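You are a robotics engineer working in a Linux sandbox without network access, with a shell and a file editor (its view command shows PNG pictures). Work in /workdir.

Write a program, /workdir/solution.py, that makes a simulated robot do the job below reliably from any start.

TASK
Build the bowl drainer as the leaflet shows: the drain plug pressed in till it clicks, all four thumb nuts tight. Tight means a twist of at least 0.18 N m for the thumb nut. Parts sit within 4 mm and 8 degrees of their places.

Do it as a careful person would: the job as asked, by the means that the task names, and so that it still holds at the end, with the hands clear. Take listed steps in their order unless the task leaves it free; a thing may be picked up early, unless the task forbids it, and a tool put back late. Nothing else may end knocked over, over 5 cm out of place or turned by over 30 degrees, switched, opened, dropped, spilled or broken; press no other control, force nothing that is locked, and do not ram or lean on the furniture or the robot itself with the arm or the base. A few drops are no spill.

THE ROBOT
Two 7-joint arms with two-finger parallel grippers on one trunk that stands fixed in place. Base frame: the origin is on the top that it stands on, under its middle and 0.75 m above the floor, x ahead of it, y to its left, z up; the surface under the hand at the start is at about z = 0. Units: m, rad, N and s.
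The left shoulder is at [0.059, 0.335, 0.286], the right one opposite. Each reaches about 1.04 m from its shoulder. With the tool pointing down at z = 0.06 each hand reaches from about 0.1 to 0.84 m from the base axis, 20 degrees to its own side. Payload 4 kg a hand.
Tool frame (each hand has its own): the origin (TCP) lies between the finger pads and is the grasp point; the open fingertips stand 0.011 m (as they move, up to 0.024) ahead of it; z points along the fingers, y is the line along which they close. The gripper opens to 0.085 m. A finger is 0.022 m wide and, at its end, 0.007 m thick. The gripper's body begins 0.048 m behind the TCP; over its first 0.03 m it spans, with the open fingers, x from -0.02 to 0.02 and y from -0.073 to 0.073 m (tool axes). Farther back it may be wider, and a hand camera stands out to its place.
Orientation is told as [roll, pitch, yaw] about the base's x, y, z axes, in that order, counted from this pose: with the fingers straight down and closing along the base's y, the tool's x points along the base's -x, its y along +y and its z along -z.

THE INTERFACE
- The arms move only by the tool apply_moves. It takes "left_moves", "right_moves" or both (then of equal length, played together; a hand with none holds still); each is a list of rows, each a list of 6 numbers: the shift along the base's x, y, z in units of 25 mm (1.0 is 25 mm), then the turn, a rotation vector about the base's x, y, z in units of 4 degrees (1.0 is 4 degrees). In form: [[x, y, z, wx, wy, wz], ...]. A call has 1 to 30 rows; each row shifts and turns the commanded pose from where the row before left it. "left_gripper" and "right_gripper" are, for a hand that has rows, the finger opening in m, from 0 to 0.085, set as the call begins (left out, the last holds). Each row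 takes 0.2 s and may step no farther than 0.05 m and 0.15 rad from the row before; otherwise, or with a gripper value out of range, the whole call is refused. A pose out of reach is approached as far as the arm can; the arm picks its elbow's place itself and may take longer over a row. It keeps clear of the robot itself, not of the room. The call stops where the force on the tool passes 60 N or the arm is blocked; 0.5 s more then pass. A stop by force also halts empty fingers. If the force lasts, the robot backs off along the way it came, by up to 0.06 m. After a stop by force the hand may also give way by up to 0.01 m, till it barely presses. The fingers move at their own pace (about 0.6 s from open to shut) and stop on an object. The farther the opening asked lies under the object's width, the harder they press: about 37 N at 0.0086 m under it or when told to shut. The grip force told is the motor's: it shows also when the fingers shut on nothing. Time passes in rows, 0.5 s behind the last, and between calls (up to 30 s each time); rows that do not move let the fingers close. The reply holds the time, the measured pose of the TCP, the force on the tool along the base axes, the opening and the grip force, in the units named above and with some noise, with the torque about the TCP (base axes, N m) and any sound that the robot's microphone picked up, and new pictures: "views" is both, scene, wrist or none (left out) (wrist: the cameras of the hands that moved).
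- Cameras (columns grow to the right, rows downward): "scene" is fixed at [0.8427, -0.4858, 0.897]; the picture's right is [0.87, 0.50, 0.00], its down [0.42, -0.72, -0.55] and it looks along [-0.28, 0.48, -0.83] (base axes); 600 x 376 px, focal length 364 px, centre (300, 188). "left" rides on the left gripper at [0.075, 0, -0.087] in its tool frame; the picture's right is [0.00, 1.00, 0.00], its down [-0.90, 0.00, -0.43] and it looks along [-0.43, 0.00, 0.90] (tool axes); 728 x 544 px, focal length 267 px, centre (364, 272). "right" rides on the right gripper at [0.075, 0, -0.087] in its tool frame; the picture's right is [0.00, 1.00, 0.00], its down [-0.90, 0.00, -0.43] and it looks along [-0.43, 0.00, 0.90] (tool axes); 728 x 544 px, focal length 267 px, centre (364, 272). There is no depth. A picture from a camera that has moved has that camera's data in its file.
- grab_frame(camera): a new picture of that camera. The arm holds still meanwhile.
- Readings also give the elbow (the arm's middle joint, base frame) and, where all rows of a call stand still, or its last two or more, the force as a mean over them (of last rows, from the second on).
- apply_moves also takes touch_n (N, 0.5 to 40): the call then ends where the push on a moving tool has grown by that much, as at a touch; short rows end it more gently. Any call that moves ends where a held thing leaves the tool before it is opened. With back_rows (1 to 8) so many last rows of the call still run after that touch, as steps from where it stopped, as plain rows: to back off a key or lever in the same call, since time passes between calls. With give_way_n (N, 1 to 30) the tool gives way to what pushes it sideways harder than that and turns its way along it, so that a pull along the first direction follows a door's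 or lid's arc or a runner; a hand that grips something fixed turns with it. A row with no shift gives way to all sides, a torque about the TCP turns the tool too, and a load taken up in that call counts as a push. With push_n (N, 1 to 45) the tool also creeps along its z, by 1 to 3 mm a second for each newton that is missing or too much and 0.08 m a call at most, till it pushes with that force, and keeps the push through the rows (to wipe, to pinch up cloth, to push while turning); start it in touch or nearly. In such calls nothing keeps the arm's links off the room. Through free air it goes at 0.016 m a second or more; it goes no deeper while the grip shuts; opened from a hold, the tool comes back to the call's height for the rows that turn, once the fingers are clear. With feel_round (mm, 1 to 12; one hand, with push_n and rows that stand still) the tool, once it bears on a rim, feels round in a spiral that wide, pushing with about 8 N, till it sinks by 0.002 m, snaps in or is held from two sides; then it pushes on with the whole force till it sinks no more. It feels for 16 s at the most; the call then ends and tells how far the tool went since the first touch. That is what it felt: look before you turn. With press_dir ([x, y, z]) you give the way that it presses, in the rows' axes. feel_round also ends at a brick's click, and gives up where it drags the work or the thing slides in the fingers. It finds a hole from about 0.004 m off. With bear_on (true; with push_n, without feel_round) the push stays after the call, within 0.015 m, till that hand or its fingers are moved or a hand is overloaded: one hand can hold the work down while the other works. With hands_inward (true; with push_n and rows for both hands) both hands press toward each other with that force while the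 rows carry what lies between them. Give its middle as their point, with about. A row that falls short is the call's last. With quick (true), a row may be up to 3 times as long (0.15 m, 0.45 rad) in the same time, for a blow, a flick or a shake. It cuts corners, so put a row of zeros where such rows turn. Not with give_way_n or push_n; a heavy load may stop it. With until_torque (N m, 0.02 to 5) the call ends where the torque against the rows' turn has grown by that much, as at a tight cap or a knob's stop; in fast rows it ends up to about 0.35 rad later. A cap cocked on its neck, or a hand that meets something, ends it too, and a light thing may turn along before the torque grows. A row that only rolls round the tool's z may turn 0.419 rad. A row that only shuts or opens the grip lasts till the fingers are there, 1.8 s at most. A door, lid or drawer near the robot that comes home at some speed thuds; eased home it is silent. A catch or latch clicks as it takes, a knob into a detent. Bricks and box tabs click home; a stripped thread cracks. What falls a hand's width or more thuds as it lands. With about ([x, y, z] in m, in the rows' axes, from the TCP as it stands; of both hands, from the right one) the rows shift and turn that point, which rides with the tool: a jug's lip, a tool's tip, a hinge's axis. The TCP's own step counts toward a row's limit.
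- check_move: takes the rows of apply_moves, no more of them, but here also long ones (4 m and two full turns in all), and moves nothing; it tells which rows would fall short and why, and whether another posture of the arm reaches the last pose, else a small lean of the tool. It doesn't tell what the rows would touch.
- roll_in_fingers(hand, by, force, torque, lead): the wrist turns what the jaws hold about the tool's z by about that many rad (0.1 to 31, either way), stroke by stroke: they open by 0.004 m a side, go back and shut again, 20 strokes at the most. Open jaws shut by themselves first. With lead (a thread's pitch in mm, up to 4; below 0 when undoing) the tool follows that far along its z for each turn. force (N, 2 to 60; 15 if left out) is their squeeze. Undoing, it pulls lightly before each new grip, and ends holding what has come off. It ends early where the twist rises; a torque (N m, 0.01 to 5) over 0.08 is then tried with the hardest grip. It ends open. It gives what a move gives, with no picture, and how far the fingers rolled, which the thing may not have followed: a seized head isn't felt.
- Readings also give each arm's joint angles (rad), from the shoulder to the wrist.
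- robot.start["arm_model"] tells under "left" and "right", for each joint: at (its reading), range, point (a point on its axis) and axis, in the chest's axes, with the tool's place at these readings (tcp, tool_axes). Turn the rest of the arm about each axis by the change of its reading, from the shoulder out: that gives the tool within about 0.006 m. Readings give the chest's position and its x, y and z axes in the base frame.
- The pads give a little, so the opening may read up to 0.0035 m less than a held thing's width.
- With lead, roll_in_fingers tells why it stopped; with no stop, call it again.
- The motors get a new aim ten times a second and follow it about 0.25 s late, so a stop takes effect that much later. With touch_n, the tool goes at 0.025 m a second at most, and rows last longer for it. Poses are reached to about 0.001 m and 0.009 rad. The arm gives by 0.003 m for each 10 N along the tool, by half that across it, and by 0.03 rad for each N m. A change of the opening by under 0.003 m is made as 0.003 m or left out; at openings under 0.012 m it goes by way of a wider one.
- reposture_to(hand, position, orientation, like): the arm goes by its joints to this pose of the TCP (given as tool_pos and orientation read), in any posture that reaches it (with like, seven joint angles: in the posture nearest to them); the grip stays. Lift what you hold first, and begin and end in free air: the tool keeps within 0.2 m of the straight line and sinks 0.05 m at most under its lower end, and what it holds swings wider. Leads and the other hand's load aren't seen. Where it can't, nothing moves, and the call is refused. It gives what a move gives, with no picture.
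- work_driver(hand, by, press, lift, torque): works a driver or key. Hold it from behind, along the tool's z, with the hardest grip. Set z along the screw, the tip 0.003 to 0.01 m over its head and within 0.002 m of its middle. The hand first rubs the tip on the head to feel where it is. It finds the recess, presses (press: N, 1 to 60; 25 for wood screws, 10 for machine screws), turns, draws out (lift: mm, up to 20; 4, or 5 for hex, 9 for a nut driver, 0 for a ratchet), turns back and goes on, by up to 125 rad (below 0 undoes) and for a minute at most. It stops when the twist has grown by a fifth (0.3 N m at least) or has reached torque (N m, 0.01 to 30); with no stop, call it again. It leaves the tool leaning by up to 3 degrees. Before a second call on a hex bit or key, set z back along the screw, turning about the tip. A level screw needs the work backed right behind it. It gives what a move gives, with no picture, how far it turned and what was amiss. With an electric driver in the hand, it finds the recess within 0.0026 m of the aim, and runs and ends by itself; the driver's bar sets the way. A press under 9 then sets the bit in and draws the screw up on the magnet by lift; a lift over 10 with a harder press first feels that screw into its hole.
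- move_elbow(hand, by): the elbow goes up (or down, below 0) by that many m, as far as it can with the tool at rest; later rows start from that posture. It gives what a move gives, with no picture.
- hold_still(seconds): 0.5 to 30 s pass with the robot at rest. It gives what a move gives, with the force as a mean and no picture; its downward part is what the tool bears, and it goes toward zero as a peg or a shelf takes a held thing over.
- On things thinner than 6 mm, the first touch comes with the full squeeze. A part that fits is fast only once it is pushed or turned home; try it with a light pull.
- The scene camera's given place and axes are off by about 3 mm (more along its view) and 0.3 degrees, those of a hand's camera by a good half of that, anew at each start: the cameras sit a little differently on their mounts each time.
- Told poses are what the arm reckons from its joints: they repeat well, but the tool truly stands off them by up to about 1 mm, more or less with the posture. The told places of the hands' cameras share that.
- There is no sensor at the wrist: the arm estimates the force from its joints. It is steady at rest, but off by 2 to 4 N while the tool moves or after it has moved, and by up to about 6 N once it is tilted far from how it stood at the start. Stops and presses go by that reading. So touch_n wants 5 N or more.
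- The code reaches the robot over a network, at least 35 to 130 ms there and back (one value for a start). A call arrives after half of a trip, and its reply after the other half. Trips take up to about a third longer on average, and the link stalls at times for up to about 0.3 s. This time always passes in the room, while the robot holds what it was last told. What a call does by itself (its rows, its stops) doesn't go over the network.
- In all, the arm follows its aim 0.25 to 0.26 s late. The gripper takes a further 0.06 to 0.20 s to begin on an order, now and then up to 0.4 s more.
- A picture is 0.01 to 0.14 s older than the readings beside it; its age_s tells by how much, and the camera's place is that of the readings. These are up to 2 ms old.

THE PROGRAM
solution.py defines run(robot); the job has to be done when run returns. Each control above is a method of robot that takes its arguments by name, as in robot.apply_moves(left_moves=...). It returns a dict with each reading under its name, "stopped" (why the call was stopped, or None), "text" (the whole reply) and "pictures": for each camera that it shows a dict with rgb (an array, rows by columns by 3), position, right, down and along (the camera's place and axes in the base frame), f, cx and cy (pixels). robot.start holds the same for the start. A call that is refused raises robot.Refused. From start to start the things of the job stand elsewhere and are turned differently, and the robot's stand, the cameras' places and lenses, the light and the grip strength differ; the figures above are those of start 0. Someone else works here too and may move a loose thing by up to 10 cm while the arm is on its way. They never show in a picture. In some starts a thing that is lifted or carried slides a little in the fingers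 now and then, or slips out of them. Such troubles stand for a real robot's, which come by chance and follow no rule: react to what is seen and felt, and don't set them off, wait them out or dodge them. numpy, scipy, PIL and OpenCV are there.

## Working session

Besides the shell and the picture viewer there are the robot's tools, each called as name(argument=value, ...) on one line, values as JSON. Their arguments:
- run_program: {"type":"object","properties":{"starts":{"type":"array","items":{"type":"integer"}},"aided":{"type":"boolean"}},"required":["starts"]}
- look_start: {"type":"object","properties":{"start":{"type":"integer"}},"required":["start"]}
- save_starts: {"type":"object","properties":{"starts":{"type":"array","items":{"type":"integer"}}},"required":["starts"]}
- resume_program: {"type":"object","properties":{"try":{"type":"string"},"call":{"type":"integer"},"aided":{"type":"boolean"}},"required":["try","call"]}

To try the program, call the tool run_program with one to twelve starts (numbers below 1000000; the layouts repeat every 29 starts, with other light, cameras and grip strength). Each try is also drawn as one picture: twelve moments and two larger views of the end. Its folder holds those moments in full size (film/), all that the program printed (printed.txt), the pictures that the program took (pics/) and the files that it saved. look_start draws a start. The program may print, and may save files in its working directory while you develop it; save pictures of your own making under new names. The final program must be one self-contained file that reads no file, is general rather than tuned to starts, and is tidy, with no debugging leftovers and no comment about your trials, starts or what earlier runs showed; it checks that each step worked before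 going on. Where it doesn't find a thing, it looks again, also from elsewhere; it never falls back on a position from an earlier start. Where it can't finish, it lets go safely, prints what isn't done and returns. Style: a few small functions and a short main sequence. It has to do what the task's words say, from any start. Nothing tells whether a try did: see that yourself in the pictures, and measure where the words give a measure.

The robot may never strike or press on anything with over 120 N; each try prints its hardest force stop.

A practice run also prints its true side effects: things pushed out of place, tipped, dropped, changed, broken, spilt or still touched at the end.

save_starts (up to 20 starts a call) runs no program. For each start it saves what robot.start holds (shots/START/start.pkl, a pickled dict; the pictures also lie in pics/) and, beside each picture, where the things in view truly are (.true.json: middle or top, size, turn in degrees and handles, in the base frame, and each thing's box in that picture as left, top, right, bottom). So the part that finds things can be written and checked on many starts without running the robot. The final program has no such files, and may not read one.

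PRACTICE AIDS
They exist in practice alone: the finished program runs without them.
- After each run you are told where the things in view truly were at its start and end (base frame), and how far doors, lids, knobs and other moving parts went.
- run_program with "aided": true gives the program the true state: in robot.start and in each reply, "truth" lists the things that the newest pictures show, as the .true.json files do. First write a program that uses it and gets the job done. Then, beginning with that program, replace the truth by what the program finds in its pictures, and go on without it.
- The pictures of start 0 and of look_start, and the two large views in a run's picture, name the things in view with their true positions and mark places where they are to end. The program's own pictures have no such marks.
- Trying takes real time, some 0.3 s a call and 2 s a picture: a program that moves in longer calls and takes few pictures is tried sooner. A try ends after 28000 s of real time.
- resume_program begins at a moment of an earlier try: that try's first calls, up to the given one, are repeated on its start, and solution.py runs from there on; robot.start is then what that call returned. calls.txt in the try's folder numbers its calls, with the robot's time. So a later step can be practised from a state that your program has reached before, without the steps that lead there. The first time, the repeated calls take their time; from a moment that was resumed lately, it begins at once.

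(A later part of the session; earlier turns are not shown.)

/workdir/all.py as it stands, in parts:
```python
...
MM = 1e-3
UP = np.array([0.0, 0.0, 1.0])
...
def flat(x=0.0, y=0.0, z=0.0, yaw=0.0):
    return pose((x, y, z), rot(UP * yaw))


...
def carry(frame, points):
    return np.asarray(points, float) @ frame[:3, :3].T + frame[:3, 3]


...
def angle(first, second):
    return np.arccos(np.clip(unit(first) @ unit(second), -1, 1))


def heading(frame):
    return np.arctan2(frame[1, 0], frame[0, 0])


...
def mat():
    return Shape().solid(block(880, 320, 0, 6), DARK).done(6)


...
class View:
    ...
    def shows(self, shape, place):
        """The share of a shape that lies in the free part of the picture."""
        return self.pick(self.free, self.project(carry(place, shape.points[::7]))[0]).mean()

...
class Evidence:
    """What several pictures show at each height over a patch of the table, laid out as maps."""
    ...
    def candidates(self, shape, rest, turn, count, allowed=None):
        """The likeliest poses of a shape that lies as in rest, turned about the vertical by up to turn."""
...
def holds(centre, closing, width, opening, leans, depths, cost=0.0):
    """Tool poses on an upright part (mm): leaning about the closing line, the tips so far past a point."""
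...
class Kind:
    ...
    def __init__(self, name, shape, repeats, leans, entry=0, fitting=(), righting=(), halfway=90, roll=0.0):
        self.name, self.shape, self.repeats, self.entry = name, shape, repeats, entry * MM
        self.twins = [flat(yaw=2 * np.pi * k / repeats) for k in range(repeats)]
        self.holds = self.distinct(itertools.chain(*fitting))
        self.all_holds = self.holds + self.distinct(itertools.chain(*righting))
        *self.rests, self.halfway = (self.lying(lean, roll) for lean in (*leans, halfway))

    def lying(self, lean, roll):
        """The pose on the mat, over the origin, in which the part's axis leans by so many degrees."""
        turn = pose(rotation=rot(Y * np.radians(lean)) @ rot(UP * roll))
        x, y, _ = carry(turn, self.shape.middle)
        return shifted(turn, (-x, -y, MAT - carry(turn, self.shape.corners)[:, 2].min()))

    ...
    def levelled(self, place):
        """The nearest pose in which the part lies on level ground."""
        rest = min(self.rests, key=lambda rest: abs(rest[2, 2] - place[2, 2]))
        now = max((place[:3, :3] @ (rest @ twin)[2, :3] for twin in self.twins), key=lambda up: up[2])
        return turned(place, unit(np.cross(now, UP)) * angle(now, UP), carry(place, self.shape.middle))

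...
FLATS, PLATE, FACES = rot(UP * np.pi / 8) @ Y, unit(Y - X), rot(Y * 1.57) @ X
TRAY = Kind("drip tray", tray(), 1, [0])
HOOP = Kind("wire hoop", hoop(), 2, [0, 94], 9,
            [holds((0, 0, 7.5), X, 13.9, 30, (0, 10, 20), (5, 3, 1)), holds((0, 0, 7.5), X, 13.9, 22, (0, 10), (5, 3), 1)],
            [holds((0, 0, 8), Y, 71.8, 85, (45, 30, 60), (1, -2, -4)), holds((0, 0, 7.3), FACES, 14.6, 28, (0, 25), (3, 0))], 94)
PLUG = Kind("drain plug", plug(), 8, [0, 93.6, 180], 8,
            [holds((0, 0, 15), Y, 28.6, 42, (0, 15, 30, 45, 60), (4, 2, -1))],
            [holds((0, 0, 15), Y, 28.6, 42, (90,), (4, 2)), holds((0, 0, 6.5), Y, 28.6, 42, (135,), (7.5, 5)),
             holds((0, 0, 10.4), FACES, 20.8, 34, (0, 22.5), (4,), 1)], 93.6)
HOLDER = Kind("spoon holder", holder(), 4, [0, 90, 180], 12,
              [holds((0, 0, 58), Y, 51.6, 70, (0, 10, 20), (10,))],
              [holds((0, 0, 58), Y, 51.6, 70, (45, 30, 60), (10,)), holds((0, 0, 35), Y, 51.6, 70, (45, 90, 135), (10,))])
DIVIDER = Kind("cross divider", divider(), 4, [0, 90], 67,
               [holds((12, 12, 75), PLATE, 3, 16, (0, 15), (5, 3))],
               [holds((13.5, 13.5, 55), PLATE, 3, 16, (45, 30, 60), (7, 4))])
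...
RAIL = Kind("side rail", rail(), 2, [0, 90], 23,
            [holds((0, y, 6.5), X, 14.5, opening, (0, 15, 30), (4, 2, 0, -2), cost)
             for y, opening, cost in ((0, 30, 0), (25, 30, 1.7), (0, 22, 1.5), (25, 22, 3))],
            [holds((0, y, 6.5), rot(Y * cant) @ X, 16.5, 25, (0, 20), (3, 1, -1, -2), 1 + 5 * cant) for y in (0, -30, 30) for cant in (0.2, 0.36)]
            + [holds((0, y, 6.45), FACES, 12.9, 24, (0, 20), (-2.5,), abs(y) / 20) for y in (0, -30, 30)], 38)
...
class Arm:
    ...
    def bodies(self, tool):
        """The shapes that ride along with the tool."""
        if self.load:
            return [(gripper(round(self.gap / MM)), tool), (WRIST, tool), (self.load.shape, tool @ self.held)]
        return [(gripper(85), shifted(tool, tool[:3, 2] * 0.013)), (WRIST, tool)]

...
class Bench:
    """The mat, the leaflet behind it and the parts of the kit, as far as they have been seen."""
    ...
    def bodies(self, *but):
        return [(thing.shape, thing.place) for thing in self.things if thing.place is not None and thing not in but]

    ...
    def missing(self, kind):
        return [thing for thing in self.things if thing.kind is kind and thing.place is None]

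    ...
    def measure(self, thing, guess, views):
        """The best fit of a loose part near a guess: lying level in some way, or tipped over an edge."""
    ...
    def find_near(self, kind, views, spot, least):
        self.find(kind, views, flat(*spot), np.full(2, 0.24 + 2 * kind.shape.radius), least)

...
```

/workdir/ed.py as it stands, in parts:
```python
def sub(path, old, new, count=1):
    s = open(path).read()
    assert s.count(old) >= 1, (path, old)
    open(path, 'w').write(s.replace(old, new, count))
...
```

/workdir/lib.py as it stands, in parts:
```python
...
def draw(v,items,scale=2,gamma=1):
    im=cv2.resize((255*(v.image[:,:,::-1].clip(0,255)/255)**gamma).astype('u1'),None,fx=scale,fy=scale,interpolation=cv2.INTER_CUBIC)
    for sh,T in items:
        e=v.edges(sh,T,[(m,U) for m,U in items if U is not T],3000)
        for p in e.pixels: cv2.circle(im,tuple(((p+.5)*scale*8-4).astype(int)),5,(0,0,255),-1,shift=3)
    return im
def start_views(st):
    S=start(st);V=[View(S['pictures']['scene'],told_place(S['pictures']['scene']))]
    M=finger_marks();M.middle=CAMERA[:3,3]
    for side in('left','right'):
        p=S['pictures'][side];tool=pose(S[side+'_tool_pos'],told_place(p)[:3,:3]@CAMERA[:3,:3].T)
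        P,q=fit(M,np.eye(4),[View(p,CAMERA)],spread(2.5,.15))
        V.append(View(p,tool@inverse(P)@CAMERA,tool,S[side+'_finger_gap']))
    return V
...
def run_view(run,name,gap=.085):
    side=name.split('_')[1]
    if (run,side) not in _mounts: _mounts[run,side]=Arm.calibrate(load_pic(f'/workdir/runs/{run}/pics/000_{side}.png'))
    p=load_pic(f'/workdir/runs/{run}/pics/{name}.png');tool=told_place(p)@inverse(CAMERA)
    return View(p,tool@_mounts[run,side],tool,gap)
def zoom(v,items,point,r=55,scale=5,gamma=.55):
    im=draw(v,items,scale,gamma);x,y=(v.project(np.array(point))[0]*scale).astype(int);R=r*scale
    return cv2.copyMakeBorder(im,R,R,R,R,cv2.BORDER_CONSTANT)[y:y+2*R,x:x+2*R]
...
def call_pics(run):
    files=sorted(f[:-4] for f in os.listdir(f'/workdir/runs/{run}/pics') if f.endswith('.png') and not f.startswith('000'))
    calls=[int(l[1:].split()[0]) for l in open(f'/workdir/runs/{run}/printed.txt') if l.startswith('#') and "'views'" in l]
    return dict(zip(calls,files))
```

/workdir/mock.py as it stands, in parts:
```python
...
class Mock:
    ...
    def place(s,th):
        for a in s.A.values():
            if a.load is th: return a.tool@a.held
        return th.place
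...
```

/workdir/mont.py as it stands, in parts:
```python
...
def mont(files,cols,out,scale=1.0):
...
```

```bash
cd /workdir; cat mont.py; cat > t36.py <<'E'
from lib import *
run='013_start13'
cp=call_pics(run)
ims=[]
for c in (62,66,95,101):
    v=run_view(run,cp[c]); ims.append(draw(v,[],1,0.6))
cv2.imwrite('v/a.png',np.vstack([np.hstack(ims[:2]),np.hstack(ims[2:])]))
E
python3 t36.py
```

```text
import sys,cv2,numpy as np
def mont(files,cols,out,scale=1.0):
    ims=[cv2.imread(f) if isinstance(f,str) else f for f in files]
    ims=[cv2.resize(i,None,fx=scale,fy=scale,interpolation=cv2.INTER_AREA if scale<1 else cv2.INTER_CUBIC) for i in ims]
    h=max(i.shape[0] for i in ims);w=max(i.shape[1] for i in ims)
    rows=(len(ims)+cols-1)//cols
    M=np.zeros((rows*h,cols*w,3),np.uint8)
    for k,i in enumerate(ims):
        r,c=divmod(k,cols);M[r*h:r*h+i.shape[0],c*w:c*w+i.shape[1]]=i
    cv2.imwrite(out,M)
if __name__=='__main__':
    mont(sys.argv[4:],int(sys.argv[2]),sys.argv[1],float(sys.argv[3]))
```

View /workdir/v/a.png

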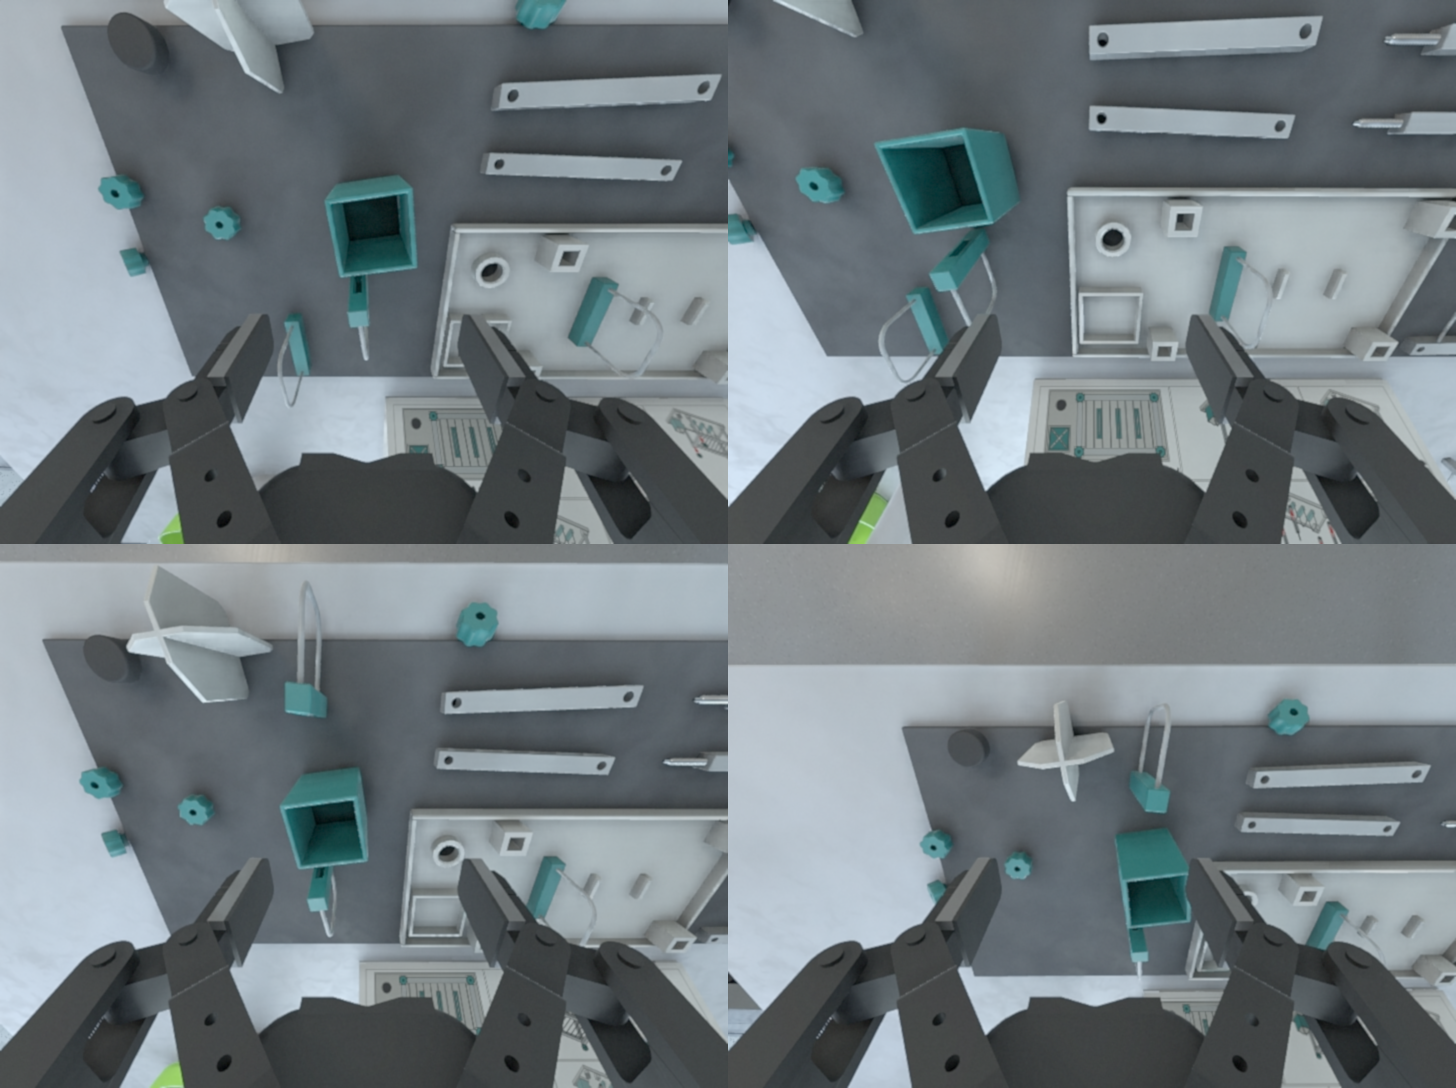

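```bash
cd /workdir; cat dev.py | head -40; sed -n 1,29p runs/013_start13/printed.txt | cut -c1-200 | grep -vE "^#"; sed -n 41,60p runs/013_start13/printed.txt | cut -c1-220; cat t35.py | head -40
```

```text
import json,glob,cv2,numpy as np,pickle
def load_pic(path):
    d=json.load(open(path.replace('.png','.json')))
    d={k:(np.array(v,float) if isinstance(v,list) else v) for k,v in d.items()}
    d['rgb']=cv2.imread(path)[:,:,::-1].copy(); d['path']=path
    return d
def rectify(p,z,x0,x1,y0,y1,res,T=np.eye(4),grid=0.01):
    xs=np.arange(x0,x1,res);ys=np.arange(y1,y0,-res)
    X,Y=np.meshgrid(xs,ys);P=np.stack([X,Y,np.full_like(X,z)],-1)@T[:3,:3].T+T[:3,3]-p['position']
    d=P@p['along'];u=P@p['right']/d*p['f']+p['cx']-.5;v=P@p['down']/d*p['f']+p['cy']-.5
    im=cv2.remap(p['rgb'][:,:,::-1].copy(),u.astype('f4'),v.astype('f4'),cv2.INTER_CUBIC)
    if grid:
        for x in np.arange(np.ceil(x0/grid),x1/grid)*grid:
            c=int(round((x-x0)/res));im[:8,c:c+1]=(0,0,255);cv2.putText(im,'%d'%round(x*1000),(c-8,20),0,0.33,(0,255,255))
        for y in np.arange(np.ceil(y0/grid),y1/grid)*grid:
            c=int(round((y1-y)/res));im[c:c+1,:8]=(0,0,255);cv2.putText(im,'%d'%round(y*1000),(10,c+4),0,0.33,(0,255,255))
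    return im
def truth(st):
    T={}
    for c in ['scene','left','right']:
        for t in json.load(open(f'/workdir/shots/{st}/pics/000_{c}.true.json'))['things']:
            T[(t['name'],tuple(t['centre']))]=t
    return list(T.values())
def start(st): return pickle.load(open(f'/workdir/shots/{st}/start.pkl','rb'))
   leaflet [  0. 193.] -0.0
   mat [471.3 -49.4   0. ] 90.0
   found drip tray [411.  -49.6  20.9] err [-1.   0.4 -0.1] tilt 0/0
   found wire shelf [ 400.7 -359.4   12.8] err [-1.3  0.6  0.8] tilt 0/0
   found spoon holder [507.6 180.   40.8] err [-0.4  0.  -0.2] tilt 0/0
   found wire hoop [366.1 205.1  39.9] err [-0.9  0.1 -0.1] tilt 0/0
   found wire hoop [366.1 255.1  39.9] err [-0.9  0.1 -0.1] tilt 0/0
   found wire hoop [366.2 155.2  40. ] err [-0.8  0.2  0. ] tilt 0/0
   found rack leg [ 591.3 -176.5   12.1] err [-0.7  1.5 -0.9] tilt 90/90
   found rack leg [ 571.1 -381.6   12.1] err [-0.9  1.4 -0.9] tilt 90/90
   found rack leg [ 520.9 -381.7   12. ] err [-1.1  1.3 -1. ] tilt 90/90
   found rack leg [ 543.  -176.5   12.5] err [-1.   1.5 -0.5] tilt 90/90
   found side rail [543.6  20.1  12.2] err [-0.4  0.1 -0.8] tilt 0/0
   found side rail [591.6  20.2  12.2] err [-0.4  0.2 -0.8] tilt 0/0
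   found thumb nut [462.4 395.4  11.7] err [-0.6 -0.6 -0.3] tilt 44/45
   found thumb nut [637.7  75.6  11.2] err [ 112.7 -305.4   -2.8] tilt 40/0
   found thumb nut [524.5 380.9  13.6] err [-0.5 -0.1 -0.4] tilt 0/0
   found thumb nut [499.4 305.2  13.7] err [-25.6 -75.8  -0.3] tilt 0/0
   found cross divider [621.7 248.3  47.2] err [-0.3 -0.7 -0.8] tilt 0/0
   found drain plug [616.3 330.   15.4] err [-0.7 -0.  -1.6] tilt 0/0
from lib import *
def end_contrast(place, views):
    points = carry(place, [[(side * x, y, MAT) for x in (0.43, 0.45)] for side in (-1, 1) for y in np.linspace(-0.15, 0.15, 30)])
    steps, count = 0.0, 20
    for view in views:
        pixels = view.project(points)[0]
        seen = view.pick(view.free, pixels).all(1)
        steps, count = steps + np.clip(np.diff(np.log(view.sample(pixels).mean(2) + 10))[seen], -0.3, 0.3).sum(), count + seen.sum()
    return steps / count
def test(tag,far,true):
    g=Evidence(far, [], flat(0.55), (0.9, 1.2), 4 * MM).candidates(MAT_SHAPE, np.eye(4), np.pi, 5)
    out=[]
    for s,G in g:
        P,q=fit(MAT_SHAPE,G,far,spread((8,8,0),(0,0,1)));out.append('%s%.0f: s%.2f q%.2f e%.2f'%('*' if np.linalg.norm(P[:2,3]-true)<.012 else ' ',np.linalg.norm(P[:2,3]-true)/MM,s,q,end_contrast(P,far)))
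    print(tag,' | '.join(out),flush=True)
for st in range(int(sys.argv[1]),29,2):
    t=[t for t in truth(st) if t['name']=='drip tray'][0]
    test(st,start_views(st),(flat(*t['centre'][:2],0,np.radians(t['yaw']))@flat(0,-.06))[:2,3])
if sys.argv[1]=='1':
  for run,true in(('011_start1163',(.581,-.126)),('011_start2083',(.511,-.055)),('010_start35',(.522,0)),('010_start49',(.524,-.058))):
    p=load_pic(f'runs/{run}/pics/000_scene.png');far=[View(p,told_place(p))]+[run_view(run,n) for n in('000_left','000_right')]
    test(run,far,np.array(true))
    names=sorted(f[:-4] for f in os.listdir(f'runs/{run}/pics') if f.endswith('.png'))[3:11]
    test('  near',far+[run_view(run,n) for n in names],np.array(true))
```

```bash
cd /workdir; cat > t36.py <<'E'
from lib import *
run='013_start13'
cp=call_pics(run)
b=Bench()
b.mat=flat(.4713,-.0494,0,np.radians(90)); b.leaflet=b.mat@flat(0,.193)
V=start_views(13)
def put(kind,x,y,yaw,rest=0):
    t=b.missing(kind)[0]; t.place=flat(x*MM,y*MM,0,np.radians(yaw))@kind.rests[rest]; return t
put(TRAY,411,-49.6,90);put(HOLDER,507.6,180,0);put(DIVIDER,621.7,248.3,0);put(PLUG,616,330,0);put(RAIL,543.6,20,0);put(RAIL,591.6,20,0)
ims=[]
for c in (95,97,101,103):
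    v=run_view(run,cp[c])
    print(c, v.frame[:3,3].round(3))
    for yaw in (80,90,100):
        g=flat(.617,.188,0,np.radians(yaw))@HOOP.rests[0]
        P,q=b.measure(b.missing(HOOP)[0],g,[v]); print('  ',yaw,round(q,2),(carry(P,HOOP.shape.middle)/MM).round(),np.degrees(heading(P)).round(),np.degrees(angle(P[:3,2],UP)).round(), round(v.shows(HOOP.shape,P),2))
    ims.append(zoom(v,[(HOOP.shape,P)],carry(P,HOOP.shape.middle),r=90,scale=3))
    ev=Evidence([v],b.bodies(),flat(.56,.153),np.full(2,.24+2*HOOP.shape.radius))
    for rest in HOOP.rests:
        print([(round(s,2),(carry(G,HOOP.shape.middle)/MM).round().astype(int).tolist(),int(np.degrees(heading(G)))) for s,G in ev.candidates(HOOP.shape,rest,np.pi*(1 if rest[2,2]>.9 else 2),4,b.on_table)])
cv2.imwrite('v/a.png',np.vstack([np.hstack(ims[:2]),np.hstack(ims[2:])]))
E
python3 t36.py
```

```text
95 [0.6   0.153 0.236]
   80 0.33 [617. 186.  40.] 84.0 0.0 1.0
   90 0.33 [618. 189.  40.] 83.0 6.0 1.0
   100 0.18 [615. 178.  40.] 97.0 0.0 1.0
[(np.float64(0.5), [624, 145, 40], 0), (np.float64(0.5), [624, 45, 40], 0), (np.float64(0.48), [624, 17, 40], 0), (np.float64(0.42), [624, 69, 40], 6)]
[(np.float64(0.3), [602, 159, 12], -99), (np.float64(0.25), [600, 213, 12], -169), (np.float64(0.24), [664, 29, 12], -83), (np.float64(0.23), [442, 67, 12], -88)]
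97 [0.659 0.091 0.237]
   80 0.23 [611. 186.  40.] 84.0 0.0 1.0
   90 0.23 [613. 189.  40.] 85.0 8.0 1.0
   100 0.23 [611. 186.  40.] 84.0 0.0 1.0
[(np.float64(0.52), [642, 29, 40], 0), (np.float64(0.5), [642, 123, 40], 0), (np.float64(0.47), [642, 145, 40], 0), (np.float64(0.45), [672, 63, 40], 0)]
[(np.float64(0.31), [608, 155, 12], -99), (np.float64(0.31), [604, 191, 12], 174), (np.float64(0.27), [614, 215, 12], 174), (np.float64(0.27), [620, 245, 12], 174)]
101 [0.66  0.232 0.237]
   80 0.34 [619. 184.  40.] 86.0 6.0 1.0
   90 0.33 [620. 187.  40.] 86.0 0.0 1.0
   100 0.33 [620. 187.  40.] 86.0 0.0 1.0
[(np.float64(0.56), [642, 59, 40], 0), (np.float64(0.56), [642, 47, 40], 0), (np.float64(0.47), [642, 93, 40], 0), (np.float64(0.46), [672, 63, 40], 0)]
[(np.float64(0.33), [606, 141, 12], -94), (np.float64(0.32), [604, 201, 12], -174), (np.float64(0.31), [608, 153, 12], -99), (np.float64(0.27), [608, 219, 12], 94)]
103 [0.53  0.23  0.236]
   80 0.0 [617. 188.  40.] 80.0 0.0 0.32
   90 0.0 [617. 188.  40.] 90.0 0.0 0.32
   100 0.0 [617. 188.  40.] 100.0 0.0 0.31
[(np.float64(0.43), [428, 187, 40], 90), (np.float64(0.42), [510, 91, 40], 0), (np.float64(0.41), [510, 49, 40], 0), (np.float64(0.41), [510, 59, 40], 0)]
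[(np.float64(0.24), [444, 63, 12], -88), (np.float64(0.23), [410, 155, 12], 2), (np.float64(0.22), [526, 63, 12], -94), (np.float64(0.22), [438, 153, 12], 110)]Traceback (most recent call last):
  File "/workdir/t36.py", line 21, in <module>
    cv2.imwrite('v/a.png',np.vstack([np.hstack(ims[:2]),np.hstack(ims[2:])]))
                                                        ~~~~~~~~~^^^^^^^^^
    return _nx.concatenate(arrs, 1, dtype=dtype, casting=casting)
           ~~~~~~~~~~~~~~~^^^^^^^^^^^^^^^^^^^^^^^^^^^^^^^^^^^^^^^
ValueError: all the input array dimensions except for the concatenation axis must match exactly, but along dimension 0, the array at index 0 has size 540 and the array at index 1 has size 0
```

View /workdir/v/a.png

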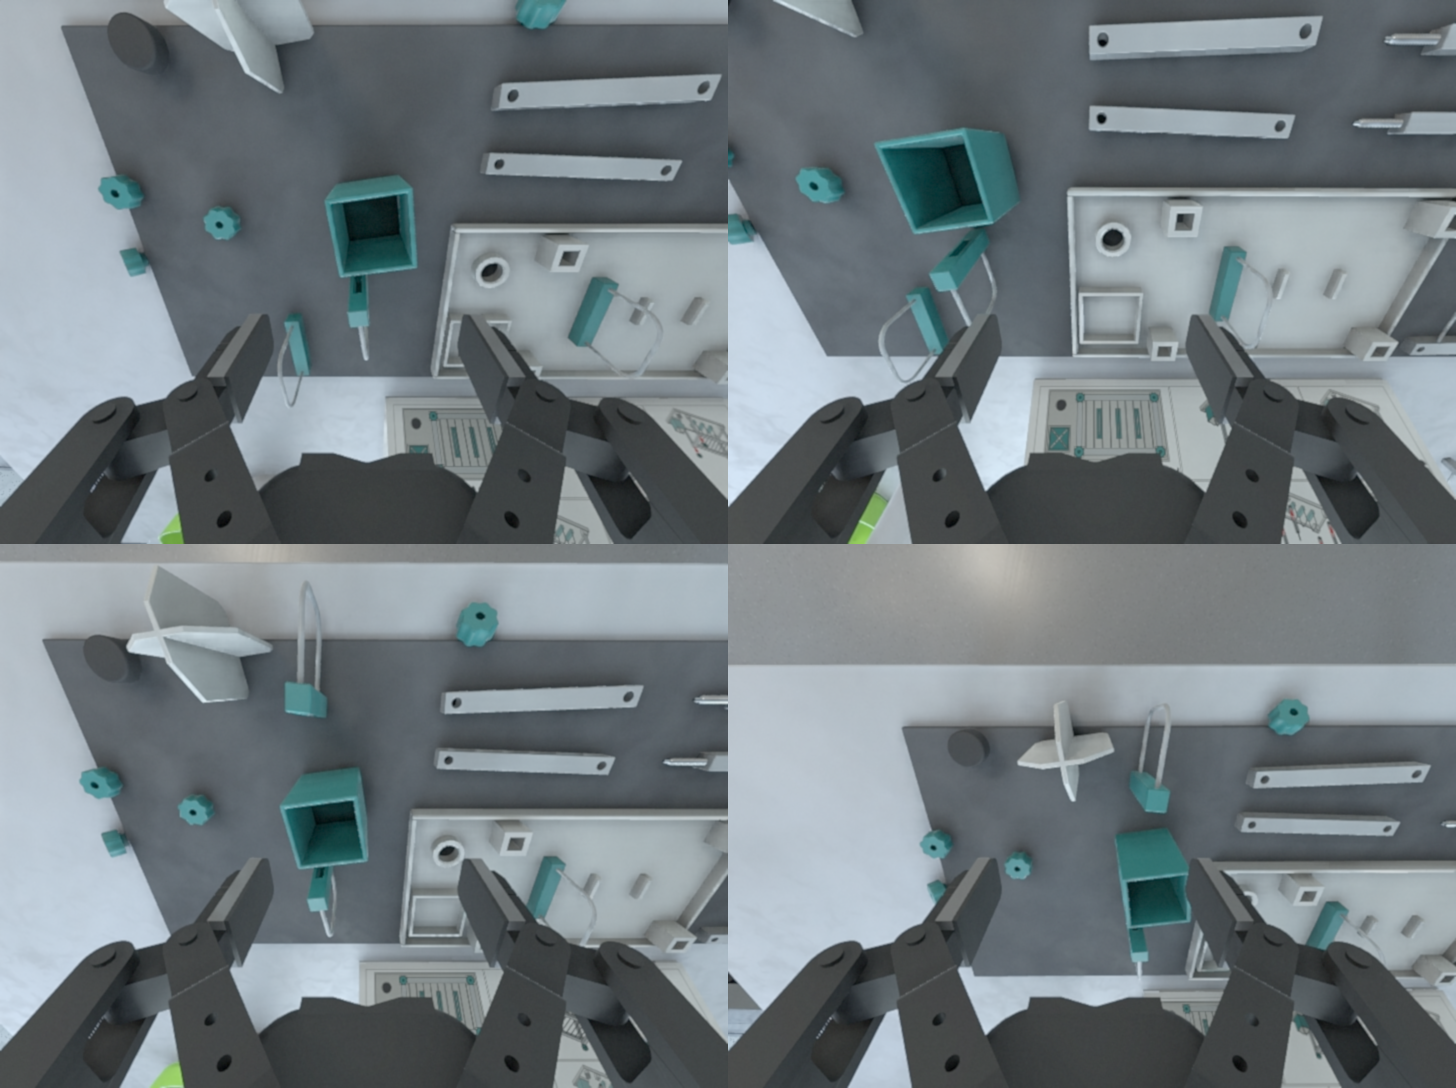

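```bash
cd /workdir; cp -r src src_bak_0315; cat ed.py; cat > e10.py <<'E'
from ed import *
sub(K,'''        *self.rests, self.halfway = (self.lying(lean, roll) for lean in (*leans, halfway))
''','''        *self.rests, self.halfway = (self.lying(lean, roll) for lean in (*leans, halfway))
''')
sub(K,'''        rest = min(self.rests, key=lambda rest: abs(rest[2, 2] - place[2, 2]))
        now = max((place[:3, :3] @ (rest @ twin)[2, :3] for twin in self.twins), key=lambda up: up[2])
''','''        now = max((place[:3, :3] @ (rest @ twin)[2, :3] for rest in self.rests for twin in self.twins), key=lambda up: up[2])
''')
sub(K,'''holds((0, 0, 7.3), FACES, 14.6, 28, (0, 25), (3, 0))], 94)
''','''holds((0, 0, 7.3), FACES, 14.6, 28, (0, 25), (3, 0)),
             holds((0, 0, 7.5), X, 13.9, 26, (48, 38, 58), (-2, -3.5))], 94)
HOOP.rests.append(HOOP.lying(96, np.pi / 2))  # on one end of its foot
''')
E
python3 e10.py; cat > t36.py <<'E'
from lib import *
run='013_start13'
cp=call_pics(run)
b=Bench()
b.mat=flat(.4713,-.0494,0,np.radians(90)); b.leaflet=b.mat@flat(0,.193)
def put(kind,x,y,yaw,rest=0):
    t=b.missing(kind)[0]; t.place=flat(x*MM,y*MM,0,np.radians(yaw))@kind.rests[rest]; return t
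put(TRAY,411,-49.6,90);put(HOLDER,507.6,180,0);put(DIVIDER,621.7,248.3,0);put(PLUG,616,330,0);put(RAIL,543.6,20,0);put(RAIL,591.6,20,0)
put(HOOP,411,-32,0); put(HOOP,411,-300,0)
ims=[];vs=[]
for c in (95,97,101,62):
    v=run_view(run,cp[c]); vs=[v]
    t=b.missing(HOOP)[0]
    b.find_near(HOOP,vs,np.array([.56 if c!=62 else .48,.16,0]),.55)
    ims.append(zoom(v,[(HOOP.shape,t.place)] if t.place is not None else [],[.617,.188,.04] if c!=62 else [.45,.188,.04],r=90,scale=3)); t.place=None
mont(ims,2,'v/a.png')
E
python3 t36.py
```

```text
def sub(path, old, new, count=1):
    s = open(path).read()
    assert s.count(old) >= 1, (path, old)
    open(path, 'w').write(s.replace(old, new, count))
def cut(path, a, b, new):
    s = open(path).read(); i = s.index(a); j = s.index(b, i) if b else len(s)
    open(path, 'w').write(s[:i] + new + s[j:])
W='src/j_work.py'; H='src/h_world.py'; K='src/f_kinds.py'; A='src/g_arm.py'; P='src/i_plan.py'; Z='z_dev.py'; M='mock.py'; V='src/d_view.py'; F='src/e_find.py'; C='src/c_parts.py'
find wire hoop [(0.72, [618, 187, 40], 96), (0.78, [426, 186, 40], 96)]
find wire hoop [(0.42, [639, 100, 40], 96), (0.33, [641, 36, 34], 0), (0.76, [618, 186, 40], 96), (0.36, [641, 118, 34], 0), (0.41, [639, 52, 40], 92), (0.31, [639, 30, 39], 93), (0.31, [636, 154, 34], 96)]
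find wire hoop [(0.33, [639, 45, 40], 8), (0.79, [617, 186, 39], 96), (0.31, [639, 52, 41], 7), (0.42, [626, 186, 38], 96)]
find wire hoop [(0.66, [368, 254, 40], 0), (0.75, [425, 186, 40], 96)]
```

View /workdir/v/a.png

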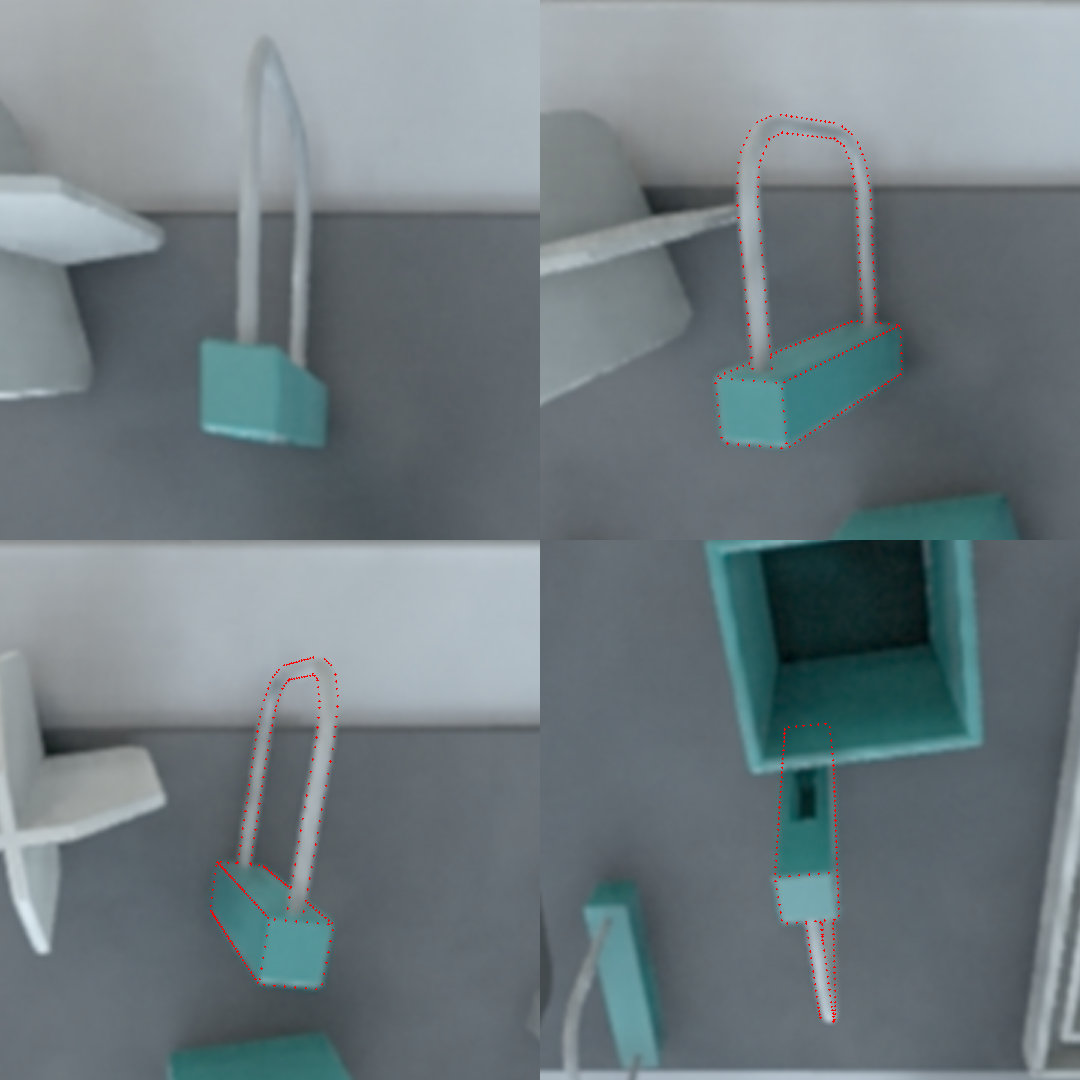

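```bash
cd /workdir; grep -nE "leaflet|   mat|found" runs/013_start27/printed.txt | cut -c1-120; awk '/===== drop cross divider/,/DEV (STUCK|DONE) cross/' runs/013_start27/printed.txt | cut -c1-230 | head -24;  awk '/===== upset spoon holder/,/DEV (STUCK|DONE) spoon/' runs/013_start27/printed.txt | cut -c1-200 | tail -62
```

```text
34:   leaflet [ 89.9 188.3] -3.0
35:   mat [516.5 -55.8   0. ] 135.2
36:   found drip tray [473.8 -98.7  20.6] err [ 0.8 -0.7 -0.4] tilt 0/0
37:   found wire shelf [ 697.8 -323.6   13. ] err [ 0.8 -0.6  1. ] tilt 0/0
38:   found spoon holder [208.  197.5  40.4] err [ 1.   0.5 -0.6] tilt 0/0
39:   found wire hoop [225.1  84.1  39.4] err [ 0.1  0.1 -0.6] tilt 0/0
40:   found wire hoop [260.3  48.7  39.1] err [ 0.3 -0.3 -0.9] tilt 0/0
41:   found wire hoop [296.2  13.8  39.3] err [ 0.2 -0.2 -0.7] tilt 0/0
42:   found rack leg [690.9 -61.3  13.4] err [-0.1 -0.3  0.4] tilt 90/90
43:   found rack leg [ 821.9 -220.3   13.5] err [-0.1 -1.3  0.5] tilt 90/90
44:   found rack leg [ 787.  -255.7   13.3] err [-0.  -0.7  0.3] tilt 90/90
45:   found rack leg [657.2 -95.5  11.8] err [ 0.2 -0.5 -1.2] tilt 90/90
46:   found side rail [516.9  44.   12.9] err [ 0.9 -1.  -0.1] tilt 0/0
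47:   found side rail [550.9  78.5  12.3] err [ 0.9 -0.5 -0.7] tilt 0/0
48:   found thumb nut [309.1 282.6  13.3] err [ 0.1 -0.4 -0.7] tilt 0/0
49:   found thumb nut [251.7 247.6  13.2] err [ 0.7  0.6 -0.8] tilt 0/0
50:   found thumb nut [421.2 259.   13.5] err [112.2 -24.   -0.5] tilt 0/0
51:   found thumb nut [440.7 138.3  13.5] err [ 131.7 -144.7   -0.5] tilt 0/0
52:   found cross divider [499.  208.9  44.8] err [-0.  -0.1 -1.2] tilt 15/14
53:   found drain plug [210.  299.7  13.3] err [ 1.   0.7 -0.7] tilt 94/94
===== drop cross divider 8 0 real 1397 call 281
   plan cross divider 0.35 left 
#282 t718.5 [0.7+7.2s] apply {'right_moves': 30}   @ p[426, -513, 312] q[0.13, 0.28, 0.79, 1.58, -0.21, 1.35, -1.64] sw-15 lee192
#283 t720.3 [0.0+2.3s] apply {'right_moves': 6}   @ p[406, -615, 360] q[-0.07, 0.42, 0.99, 1.32, -0.35, 1.58, -2.13] sw-27 lee193
#284 t722.0 [0.0+1.9s] move_ {'hand': 'right', 'by': 0.0271}   @ p[406, -615, 360] q[-0.3, 0.34, 0.58, 1.31, -0.18, 1.54, -2.28] sw-14 lee193
#285 t723.0 [0.0+1.4s] apply {'right_moves': 2}   @ p[407, -614, 360] q[-0.3, 0.34, 0.58, 1.31, -0.18, 1.54, -2.28] sw-14 lee193
#286 t728.5 [0.2+6.7s] apply {'left_moves': 21, 'left_gripper': 0.085}   @ p[520, 229, 115] q[-0.14, 0.68, -0.32, 1.63, -0.05, 0.93, -0.48] sw-12 lee411
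#287 t729.7 [0.0+10.1s] apply {'left_moves': 3, 'views': 'wrist'}   @ p[521, 230, 102] q[-0.14, 0.7, -0.32, 1.64, -0.05, 0.91, -0.48] sw-13 lee411
   relocate cross divider q0.69 d[-2.  -0.9 -1.3] r[-0.1  0.  -0.2] err [-1.9 -1.  -2.5] tilt 15/14
#288 t731.7 [0.4+2.2s] apply {'left_moves': 1, 'left_gripper': 0.016}   @ p[518, 229, 101] q[-0.14, 0.7, -0.32, 1.65, -0.05, 0.89, -0.48] sw-13 lee411
#289 t732.8 [0.0+1.4s] apply {'left_moves': 3, 'touch_n': 9}   @ p[518, 226, 91] q[-0.14, 0.71, -0.32, 1.66, -0.05, 0.87, -0.48] sw-13 lee411
#290 t734.0 [0.0+3.1s] apply {'left_moves': 1, 'left_gripper': 0.0}   @ p[518, 227, 91] q[-0.14, 0.72, -0.32, 1.66, -0.05, 0.87, -0.48] sw-13 lee411
#291 t736.5 [0.2+5.7s] apply {'left_moves': 8}   @ p[382, 116, 150] q[0.06, 0.44, -0.53, 1.96, 0.1, 0.78, -0.23] sw-14 lee405
#292 t737.9 [0.0+2.9s] apply {'left_moves': 4, 'left_gripper': 0.0229}   @ p[336, 80, 179] q[0.16, 0.36, -0.62, 1.96, 0.13, 0.85, -0.18] sw-14 lee405
===== recover cross divider real 1444 call 292
#293 t739.1 [0.1+1.9s] move_ {'hand': 'left', 'by': 0.0176}   @ p[336, 80, 178] q[0.21, 0.35, -0.55, 1.96, 0.09, 0.84, -0.14] sw-12 lee405
#294 t740.7 [0.0+2.0s] apply {'left_moves': 3, 'left_gripper': 0.085}   @ p[304, 99, 150] q[0.39, 0.33, -0.46, 2.09, 0.21, 0.76, -0.46] sw-10 lee404
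#295 t741.9 [0.0+2.7s] apply {'left_moves': 3, 'views': 'wrist'}   @ p[302, 99, 149] q[0.39, 0.33, -0.46, 2.09, 0.21, 0.77, -0.45] sw-10 lee404
   find cross divider [(0.34, [275, -17, 52], 16), (0.74, [311, 63, 30], 90), (0.46, [314, 75, 29], 90), (0.5, [361, 23, 60], 12)]
#296 t747.9 [4.8+6.3s] apply {'left_moves': 3, 'left_gripper': 0.085}   @ p[299, 176, 149] q[0.18, 0.23, -0.45, 2.23, 0.15, 0.71, -0.22] sw-7 lee409
#297 t749.1 [0.0+3.1s] apply {'left_moves': 3, 'views': 'wrist'}   @ p[299, 174, 150] q[0.19, 0.23, -0.45, 2.22, 0.16, 0.72, -0.22] sw-7 lee408
   find cross divider [(0.69, [311, 64, 29], 90), (0.3, [362, 25, 62], 10), (0.43, [314, 76, 29], 90), (0.69, [311, 64, 29], 90)]
#298 t756.0 [5.3+6.9s] apply {'left_moves': 5, 'left_gripper': 0.085}   @ p[206, 83, 150] q[0.58, 0.24, -0.53, 2.22, 0.19, 0.72, -0.72] sw-9 lee405
#299 t757.2 [0.0+2.8s] apply {'left_moves': 3, 'views': 'wrist'}   @ p[208, 83, 150] q[0.57, 0.24, -0.53, 2.22, 0.18, 0.72, -0.71] sw-9 lee405
#345 t922.7 [0.0+4.3s] move_ {'hand': 'left', 'by': 0.1155}   @ p[430, 163, 68] q[1.03, 0.9, 0.26, 1.69, 0.49, 1.1, -2.49] sw11 lee335
#346 t923.9 [0.0+9.7s] apply {'left_moves': 3, 'views': 'wrist'}   @ p[429, 162, 65] q[1.04, 0.9, 0.26, 1.7, 0.49, 1.09, -2.5] sw10 lee333
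   load q0.57 d[-1.4 -0.3  1.5] r[-0.1 -0.1  0. ] err [-0.1  0.7  0.2] tilt 180/179
   load q0.82 d[-1.7 -0.2  2.1] r[-0.  -1.5  0.1] err [-0.3  0.1 -0.4] tilt 179/179
#347 t926.3 [0.1+4.4s] apply {'left_moves': 7, 'touch_n': 6} stopped in row 7 (left hand): the force on the tool changed by as much as was asked  @ p[429, 163, 51] q[1.05, 0.94, 0.27, 1.69, 0.49, 1.07
#348 t927.3 [0.0+1.9s] apply {'left_moves': 1, 'left_gripper': 0.0629}   @ p[429, 163, 51] q[1.05, 0.94, 0.27, 1.69, 0.49, 1.07, -2.52] sw11 lee327
#349 t929.3 [0.0+3.3s] apply {'left_moves': 7, 'views': 'wrist'}   @ p[429, 163, 116] q[1.06, 0.81, 0.28, 1.69, 0.49, 1.19, -2.44] sw11 lee347
===== recover spoon holder real 1787 call 349
#350 t932.0 [0.1+2.8s] apply {'left_moves': 8, 'left_gripper': 0.085}   @ p[411, 137, 150] q[0.45, 0.42, -0.06, 1.89, 0.04, 0.84, -1.59] sw-2 lee404
#351 t933.2 [0.0+8.8s] apply {'left_moves': 3, 'views': 'wrist'}   @ p[412, 137, 150] q[0.45, 0.42, -0.06, 1.89, 0.04, 0.84, -1.59] sw-2 lee404
   find spoon holder [(0.77, [431, 171, 41], 180)]
   plan spoon holder 13.53 left relay
   hold 135.0 [-7.6  0.  27.4] 0.0516 from 180.0 to 90.0
#352 t936.0 [0.8+2.6s] apply {'left_moves': 7, 'left_gripper': 0.085}   @ p[428, 164, 124] q[1.09, 0.79, 0.34, 1.7, 0.45, 1.17, -2.4] sw13 lee351
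#353 t937.2 [0.0+2.5s] apply {'left_moves': 3, 'views': 'wrist'}   @ p[429, 163, 110] q[1.08, 0.82, 0.34, 1.69, 0.44, 1.15, -2.4] sw13 lee347
   relocate spoon holder q0.72 d[-0.5 -0.   0. ] r[-0. -0.  0.] err [-0.5  0.  -0.1] tilt 180/180
#354 t938.6 [0.1+1.3s] apply {'left_moves': 1, 'left_gripper': 0.07}   @ p[429, 164, 110] q[1.08, 0.82, 0.34, 1.7, 0.44, 1.15, -2.4] sw13 lee348
#355 t942.0 [0.0+3.4s] apply {'left_moves': 14, 'touch_n': 9}   @ p[429, 164, 47] q[1.09, 0.95, 0.34, 1.7, 0.43, 1.03, -2.47] sw15 lee328
#356 t943.2 [0.0+2.8s] apply {'left_moves': 1, 'left_gripper': 0.0426}   @ p[429, 164, 47] q[1.09, 0.95, 0.34, 1.7, 0.43, 1.03, -2.47] sw15 lee328
#357 t944.2 [0.0+1.8s] apply {'left_moves': 1, 'left_gripper': 0.07}   @ p[429, 164, 47] q[1.09, 0.95, 0.34, 1.7, 0.43, 1.03, -2.47] sw15 lee328
#358 t946.0 [0.0+1.8s] apply {'left_moves': 6}   @ p[430, 164, 116] q[1.09, 0.81, 0.34, 1.69, 0.45, 1.16, -2.4] sw13 lee349
Once more, as the fingers missed the spoon holder.
===== recover spoon holder real 1816 call 358
   plan spoon holder 12.5 left relay
   hold 135.0 [-7.6  0.  27.4] 0.0516 from 180.0 to 90.0
#359 t947.7 [0.7+1.5s] move_ {'hand': 'left', 'by': 0.0147}   @ p[430, 164, 116] q[1.09, 0.81, 0.34, 1.69, 0.45, 1.16, -2.41] sw13 lee348
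#360 t953.9 [0.2+5.9s] apply {'left_moves': 27, 'left_gripper': 0.085}   @ p[432, 180, 133] q[-0.83, 1.09, -1.2, 1.88, 0.26, 0.82, 1.51] sw-57 lee417
#361 t956.9 [0.0+2.7s] move_ {'hand': 'left', 'by': 0.1395}   @ p[432, 179, 132] q[-0.34, 0.69, -0.27, 1.9, -0.69, 0.99, 2.42] sw-11 lee417
#362 t958.1 [0.0+2.8s] apply {'left_moves': 3, 'views': 'wrist'}   @ p[432, 178, 110] q[-0.34, 0.74, -0.28, 1.91, -0.69, 0.94, 2.45] sw-12 lee417
   relocate spoon holder q0.61 d[  0.4  -0.1 -69.5] r[ -42.9 -174.8   -0. ] err [-0.  -0.1 -0.1] tilt 0/180
Once more, as the spoon holder lies otherwise than it seemed.
===== recover spoon holder real 1830 call 362
   plan spoon holder 0.01 left 
   hold 0.0 [ 0.   0.  68.8] 0.0516 from 0.0 to 0.0
#363 t961.9 [0.4+3.7s] apply {'left_moves': 14, 'left_gripper': 0.085}   @ p[431, 170, 128] q[0.73, 0.48, 0.45, 1.93, -0.29, 0.8, 0.12] sw12 lee405
#364 t963.1 [0.0+9.2s] apply {'left_moves': 3, 'views': 'wrist'}   @ p[430, 172, 117] q[0.74, 0.5, 0.47, 1.94, -0.32, 0.77, 0.16] sw13 lee404
   relocate spoon holder q0.61 d[0.4 0.1 0. ] r[-0.   0.   0.2] err [ 0.4  0.1 -0.1] tilt 0/180
#365 t964.5 [0.1+1.4s] apply {'left_moves': 1, 'left_gripper': 0.07}   @ p[432, 171, 117] q[0.74, 0.5, 0.48, 1.94, -0.32, 0.78, 0.15] sw13 lee404
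#366 t967.1 [0.0+2.5s] apply {'left_moves': 10, 'touch_n': 9}   @ p[432, 171, 75] q[0.7, 0.58, 0.42, 1.99, -0.38, 0.65, 0.2] sw13 lee402
#367 t968.3 [0.0+2.3s] apply {'left_moves': 1, 'left_gripper': 0.0426}   @ p[432, 171, 75] q[0.7, 0.58, 0.42, 1.99, -0.38, 0.65, 0.2] sw13 lee402
#368 t969.4 [0.0+2.7s] move_ {'hand': 'left', 'by': 0.0159}   @ p[432, 172, 75] q[0.67, 0.58, 0.38, 1.98, -0.34, 0.64, 0.16] sw11 lee402
#369 t972.4 [0.1+5.5s] apply {'left_moves': 12}   @ p[362, -36, 155] q[1.04, 0.55, 0.24, 1.65, -0.14, 0.97, 0.03] sw7 lee380
#370 t973.8 [0.0+10.4s] apply {'left_moves': 4, 'views': 'wrist'}   @ p[362, -34, 122] q[1.04, 0.59, 0.25, 1.7, -0.18, 0.87, 0.07] sw7 lee376
   load q0.53 d[0.2 0.4 0.1] r[-0.2 -0.2  0.4] err [ 1.  -0.  -0.8] tilt 0/180
   load q0.53 d[-0.2  0.4  0.5] r[-0.2 -0.4  0.5] err [ 0.8  0.1 -1.2] tilt 0/180
   tray drip tray q0.73 d[0.2 0.1 0.3] r[0. 0. 0.] err [ 0.6  0.  -0.4] tilt 0/0
#371 t976.0 [0.2+4.8s] apply {'left_moves': 7, 'views': 'wrist', 'touch_n': 9}   @ p[362, -35, 100] q[1.04, 0.62, 0.24, 1.73, -0.19, 0.8, 0.06] sw8 lee371
   load q0.52 d[0.4 0.6 0.1] r[-0.3 -0.   0.4] err [ 0.6 -0.3 -0.5] tilt 0/179
   load q0.51 d[0.3 0.6 0.9] r[-0.4  0.9  0.2] err [ 0.1  0.2 -1.3] tilt 1/179
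   tray drip tray q0.73 d[-0.  -0.1  0. ] r[-0.1  0.   0. ] err [ 0.6 -0.  -0.3] tilt 0/0
#372 t977.0 [0.2+1.6s] apply {'left_moves': 1}   @ p[363, -34, 98] q[1.04, 0.63, 0.24, 1.72, -0.19, 0.81, 0.07] sw8 lee370
#373 t978.7 [0.0+3.9s] apply {'left_moves': 8, 'touch_n': 7} stopped in row 6 (left hand): the force on the tool changed by as much as was asked  @ p[361, -35, 93] q[1.03, 0.64, 0.23, 1.73, -0.19, 0.8
   lowered d[-0.6 -0.5 12.5] r[-0.1  0.3 -0.2] F [-0.5  0.3 -0.1] M [ -30. -130.   30.] gap 51.9 j7 0.07
#374 t985.3 [0.0+22.2s] apply {'left_moves': 3, 'push_n': 15, 'feel_round': 4} stopped in row 3 (left hand): it sank and bears again, or is held from two sides the left tool went since the first touch
   felt d[0.5 2.2 0.3] r[-0.8 -0.4  0.1] F [ 0.1 -0.3  0.2] M [170.  20. -50.] gap 51.9 j7 0.07
#375 t986.9 [0.0+4.8s] apply {'left_moves': 5, 'push_n': 15}   @ p[362, -32, 81] q[1.02, 0.65, 0.22, 1.76, -0.19, 0.73, 0.07] sw7 lee368
   pressed d[0.6 2.1 0.2] r[-0.8 -0.5 -0. ] F [-2.7  3.4 14.1] M [240.  50. -90.] gap 51.9 j7 0.07
#376 t988.5 [0.0+4.7s] apply {'left_moves': 2, 'left_gripper': 0.0629, 'views': 'wrist'}   @ p[362, -32, 81] q[1.02, 0.65, 0.22, 1.76, -0.19, 0.73, 0.07] sw7 lee368
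#377 t990.4 [0.0+3.2s] apply {'left_moves': 6, 'views': 'wrist'}   @ p[363, -32, 130] q[1.03, 0.57, 0.24, 1.71, -0.16, 0.86, 0.04] sw7 lee378
   tray drip tray q0.71 d[-0.3  1.9  0.2] r[-0.   0.  -0.3] err [ 0.3 -0.1 -0.1] tilt 0/0
   inspect spoon holder q0.45 d[-0.4  0.7 -1.1] r[0.3 0.  0.6] err [-0.4  0.2 -1.6] tilt 0/180
DEV DONE spoon holder
```

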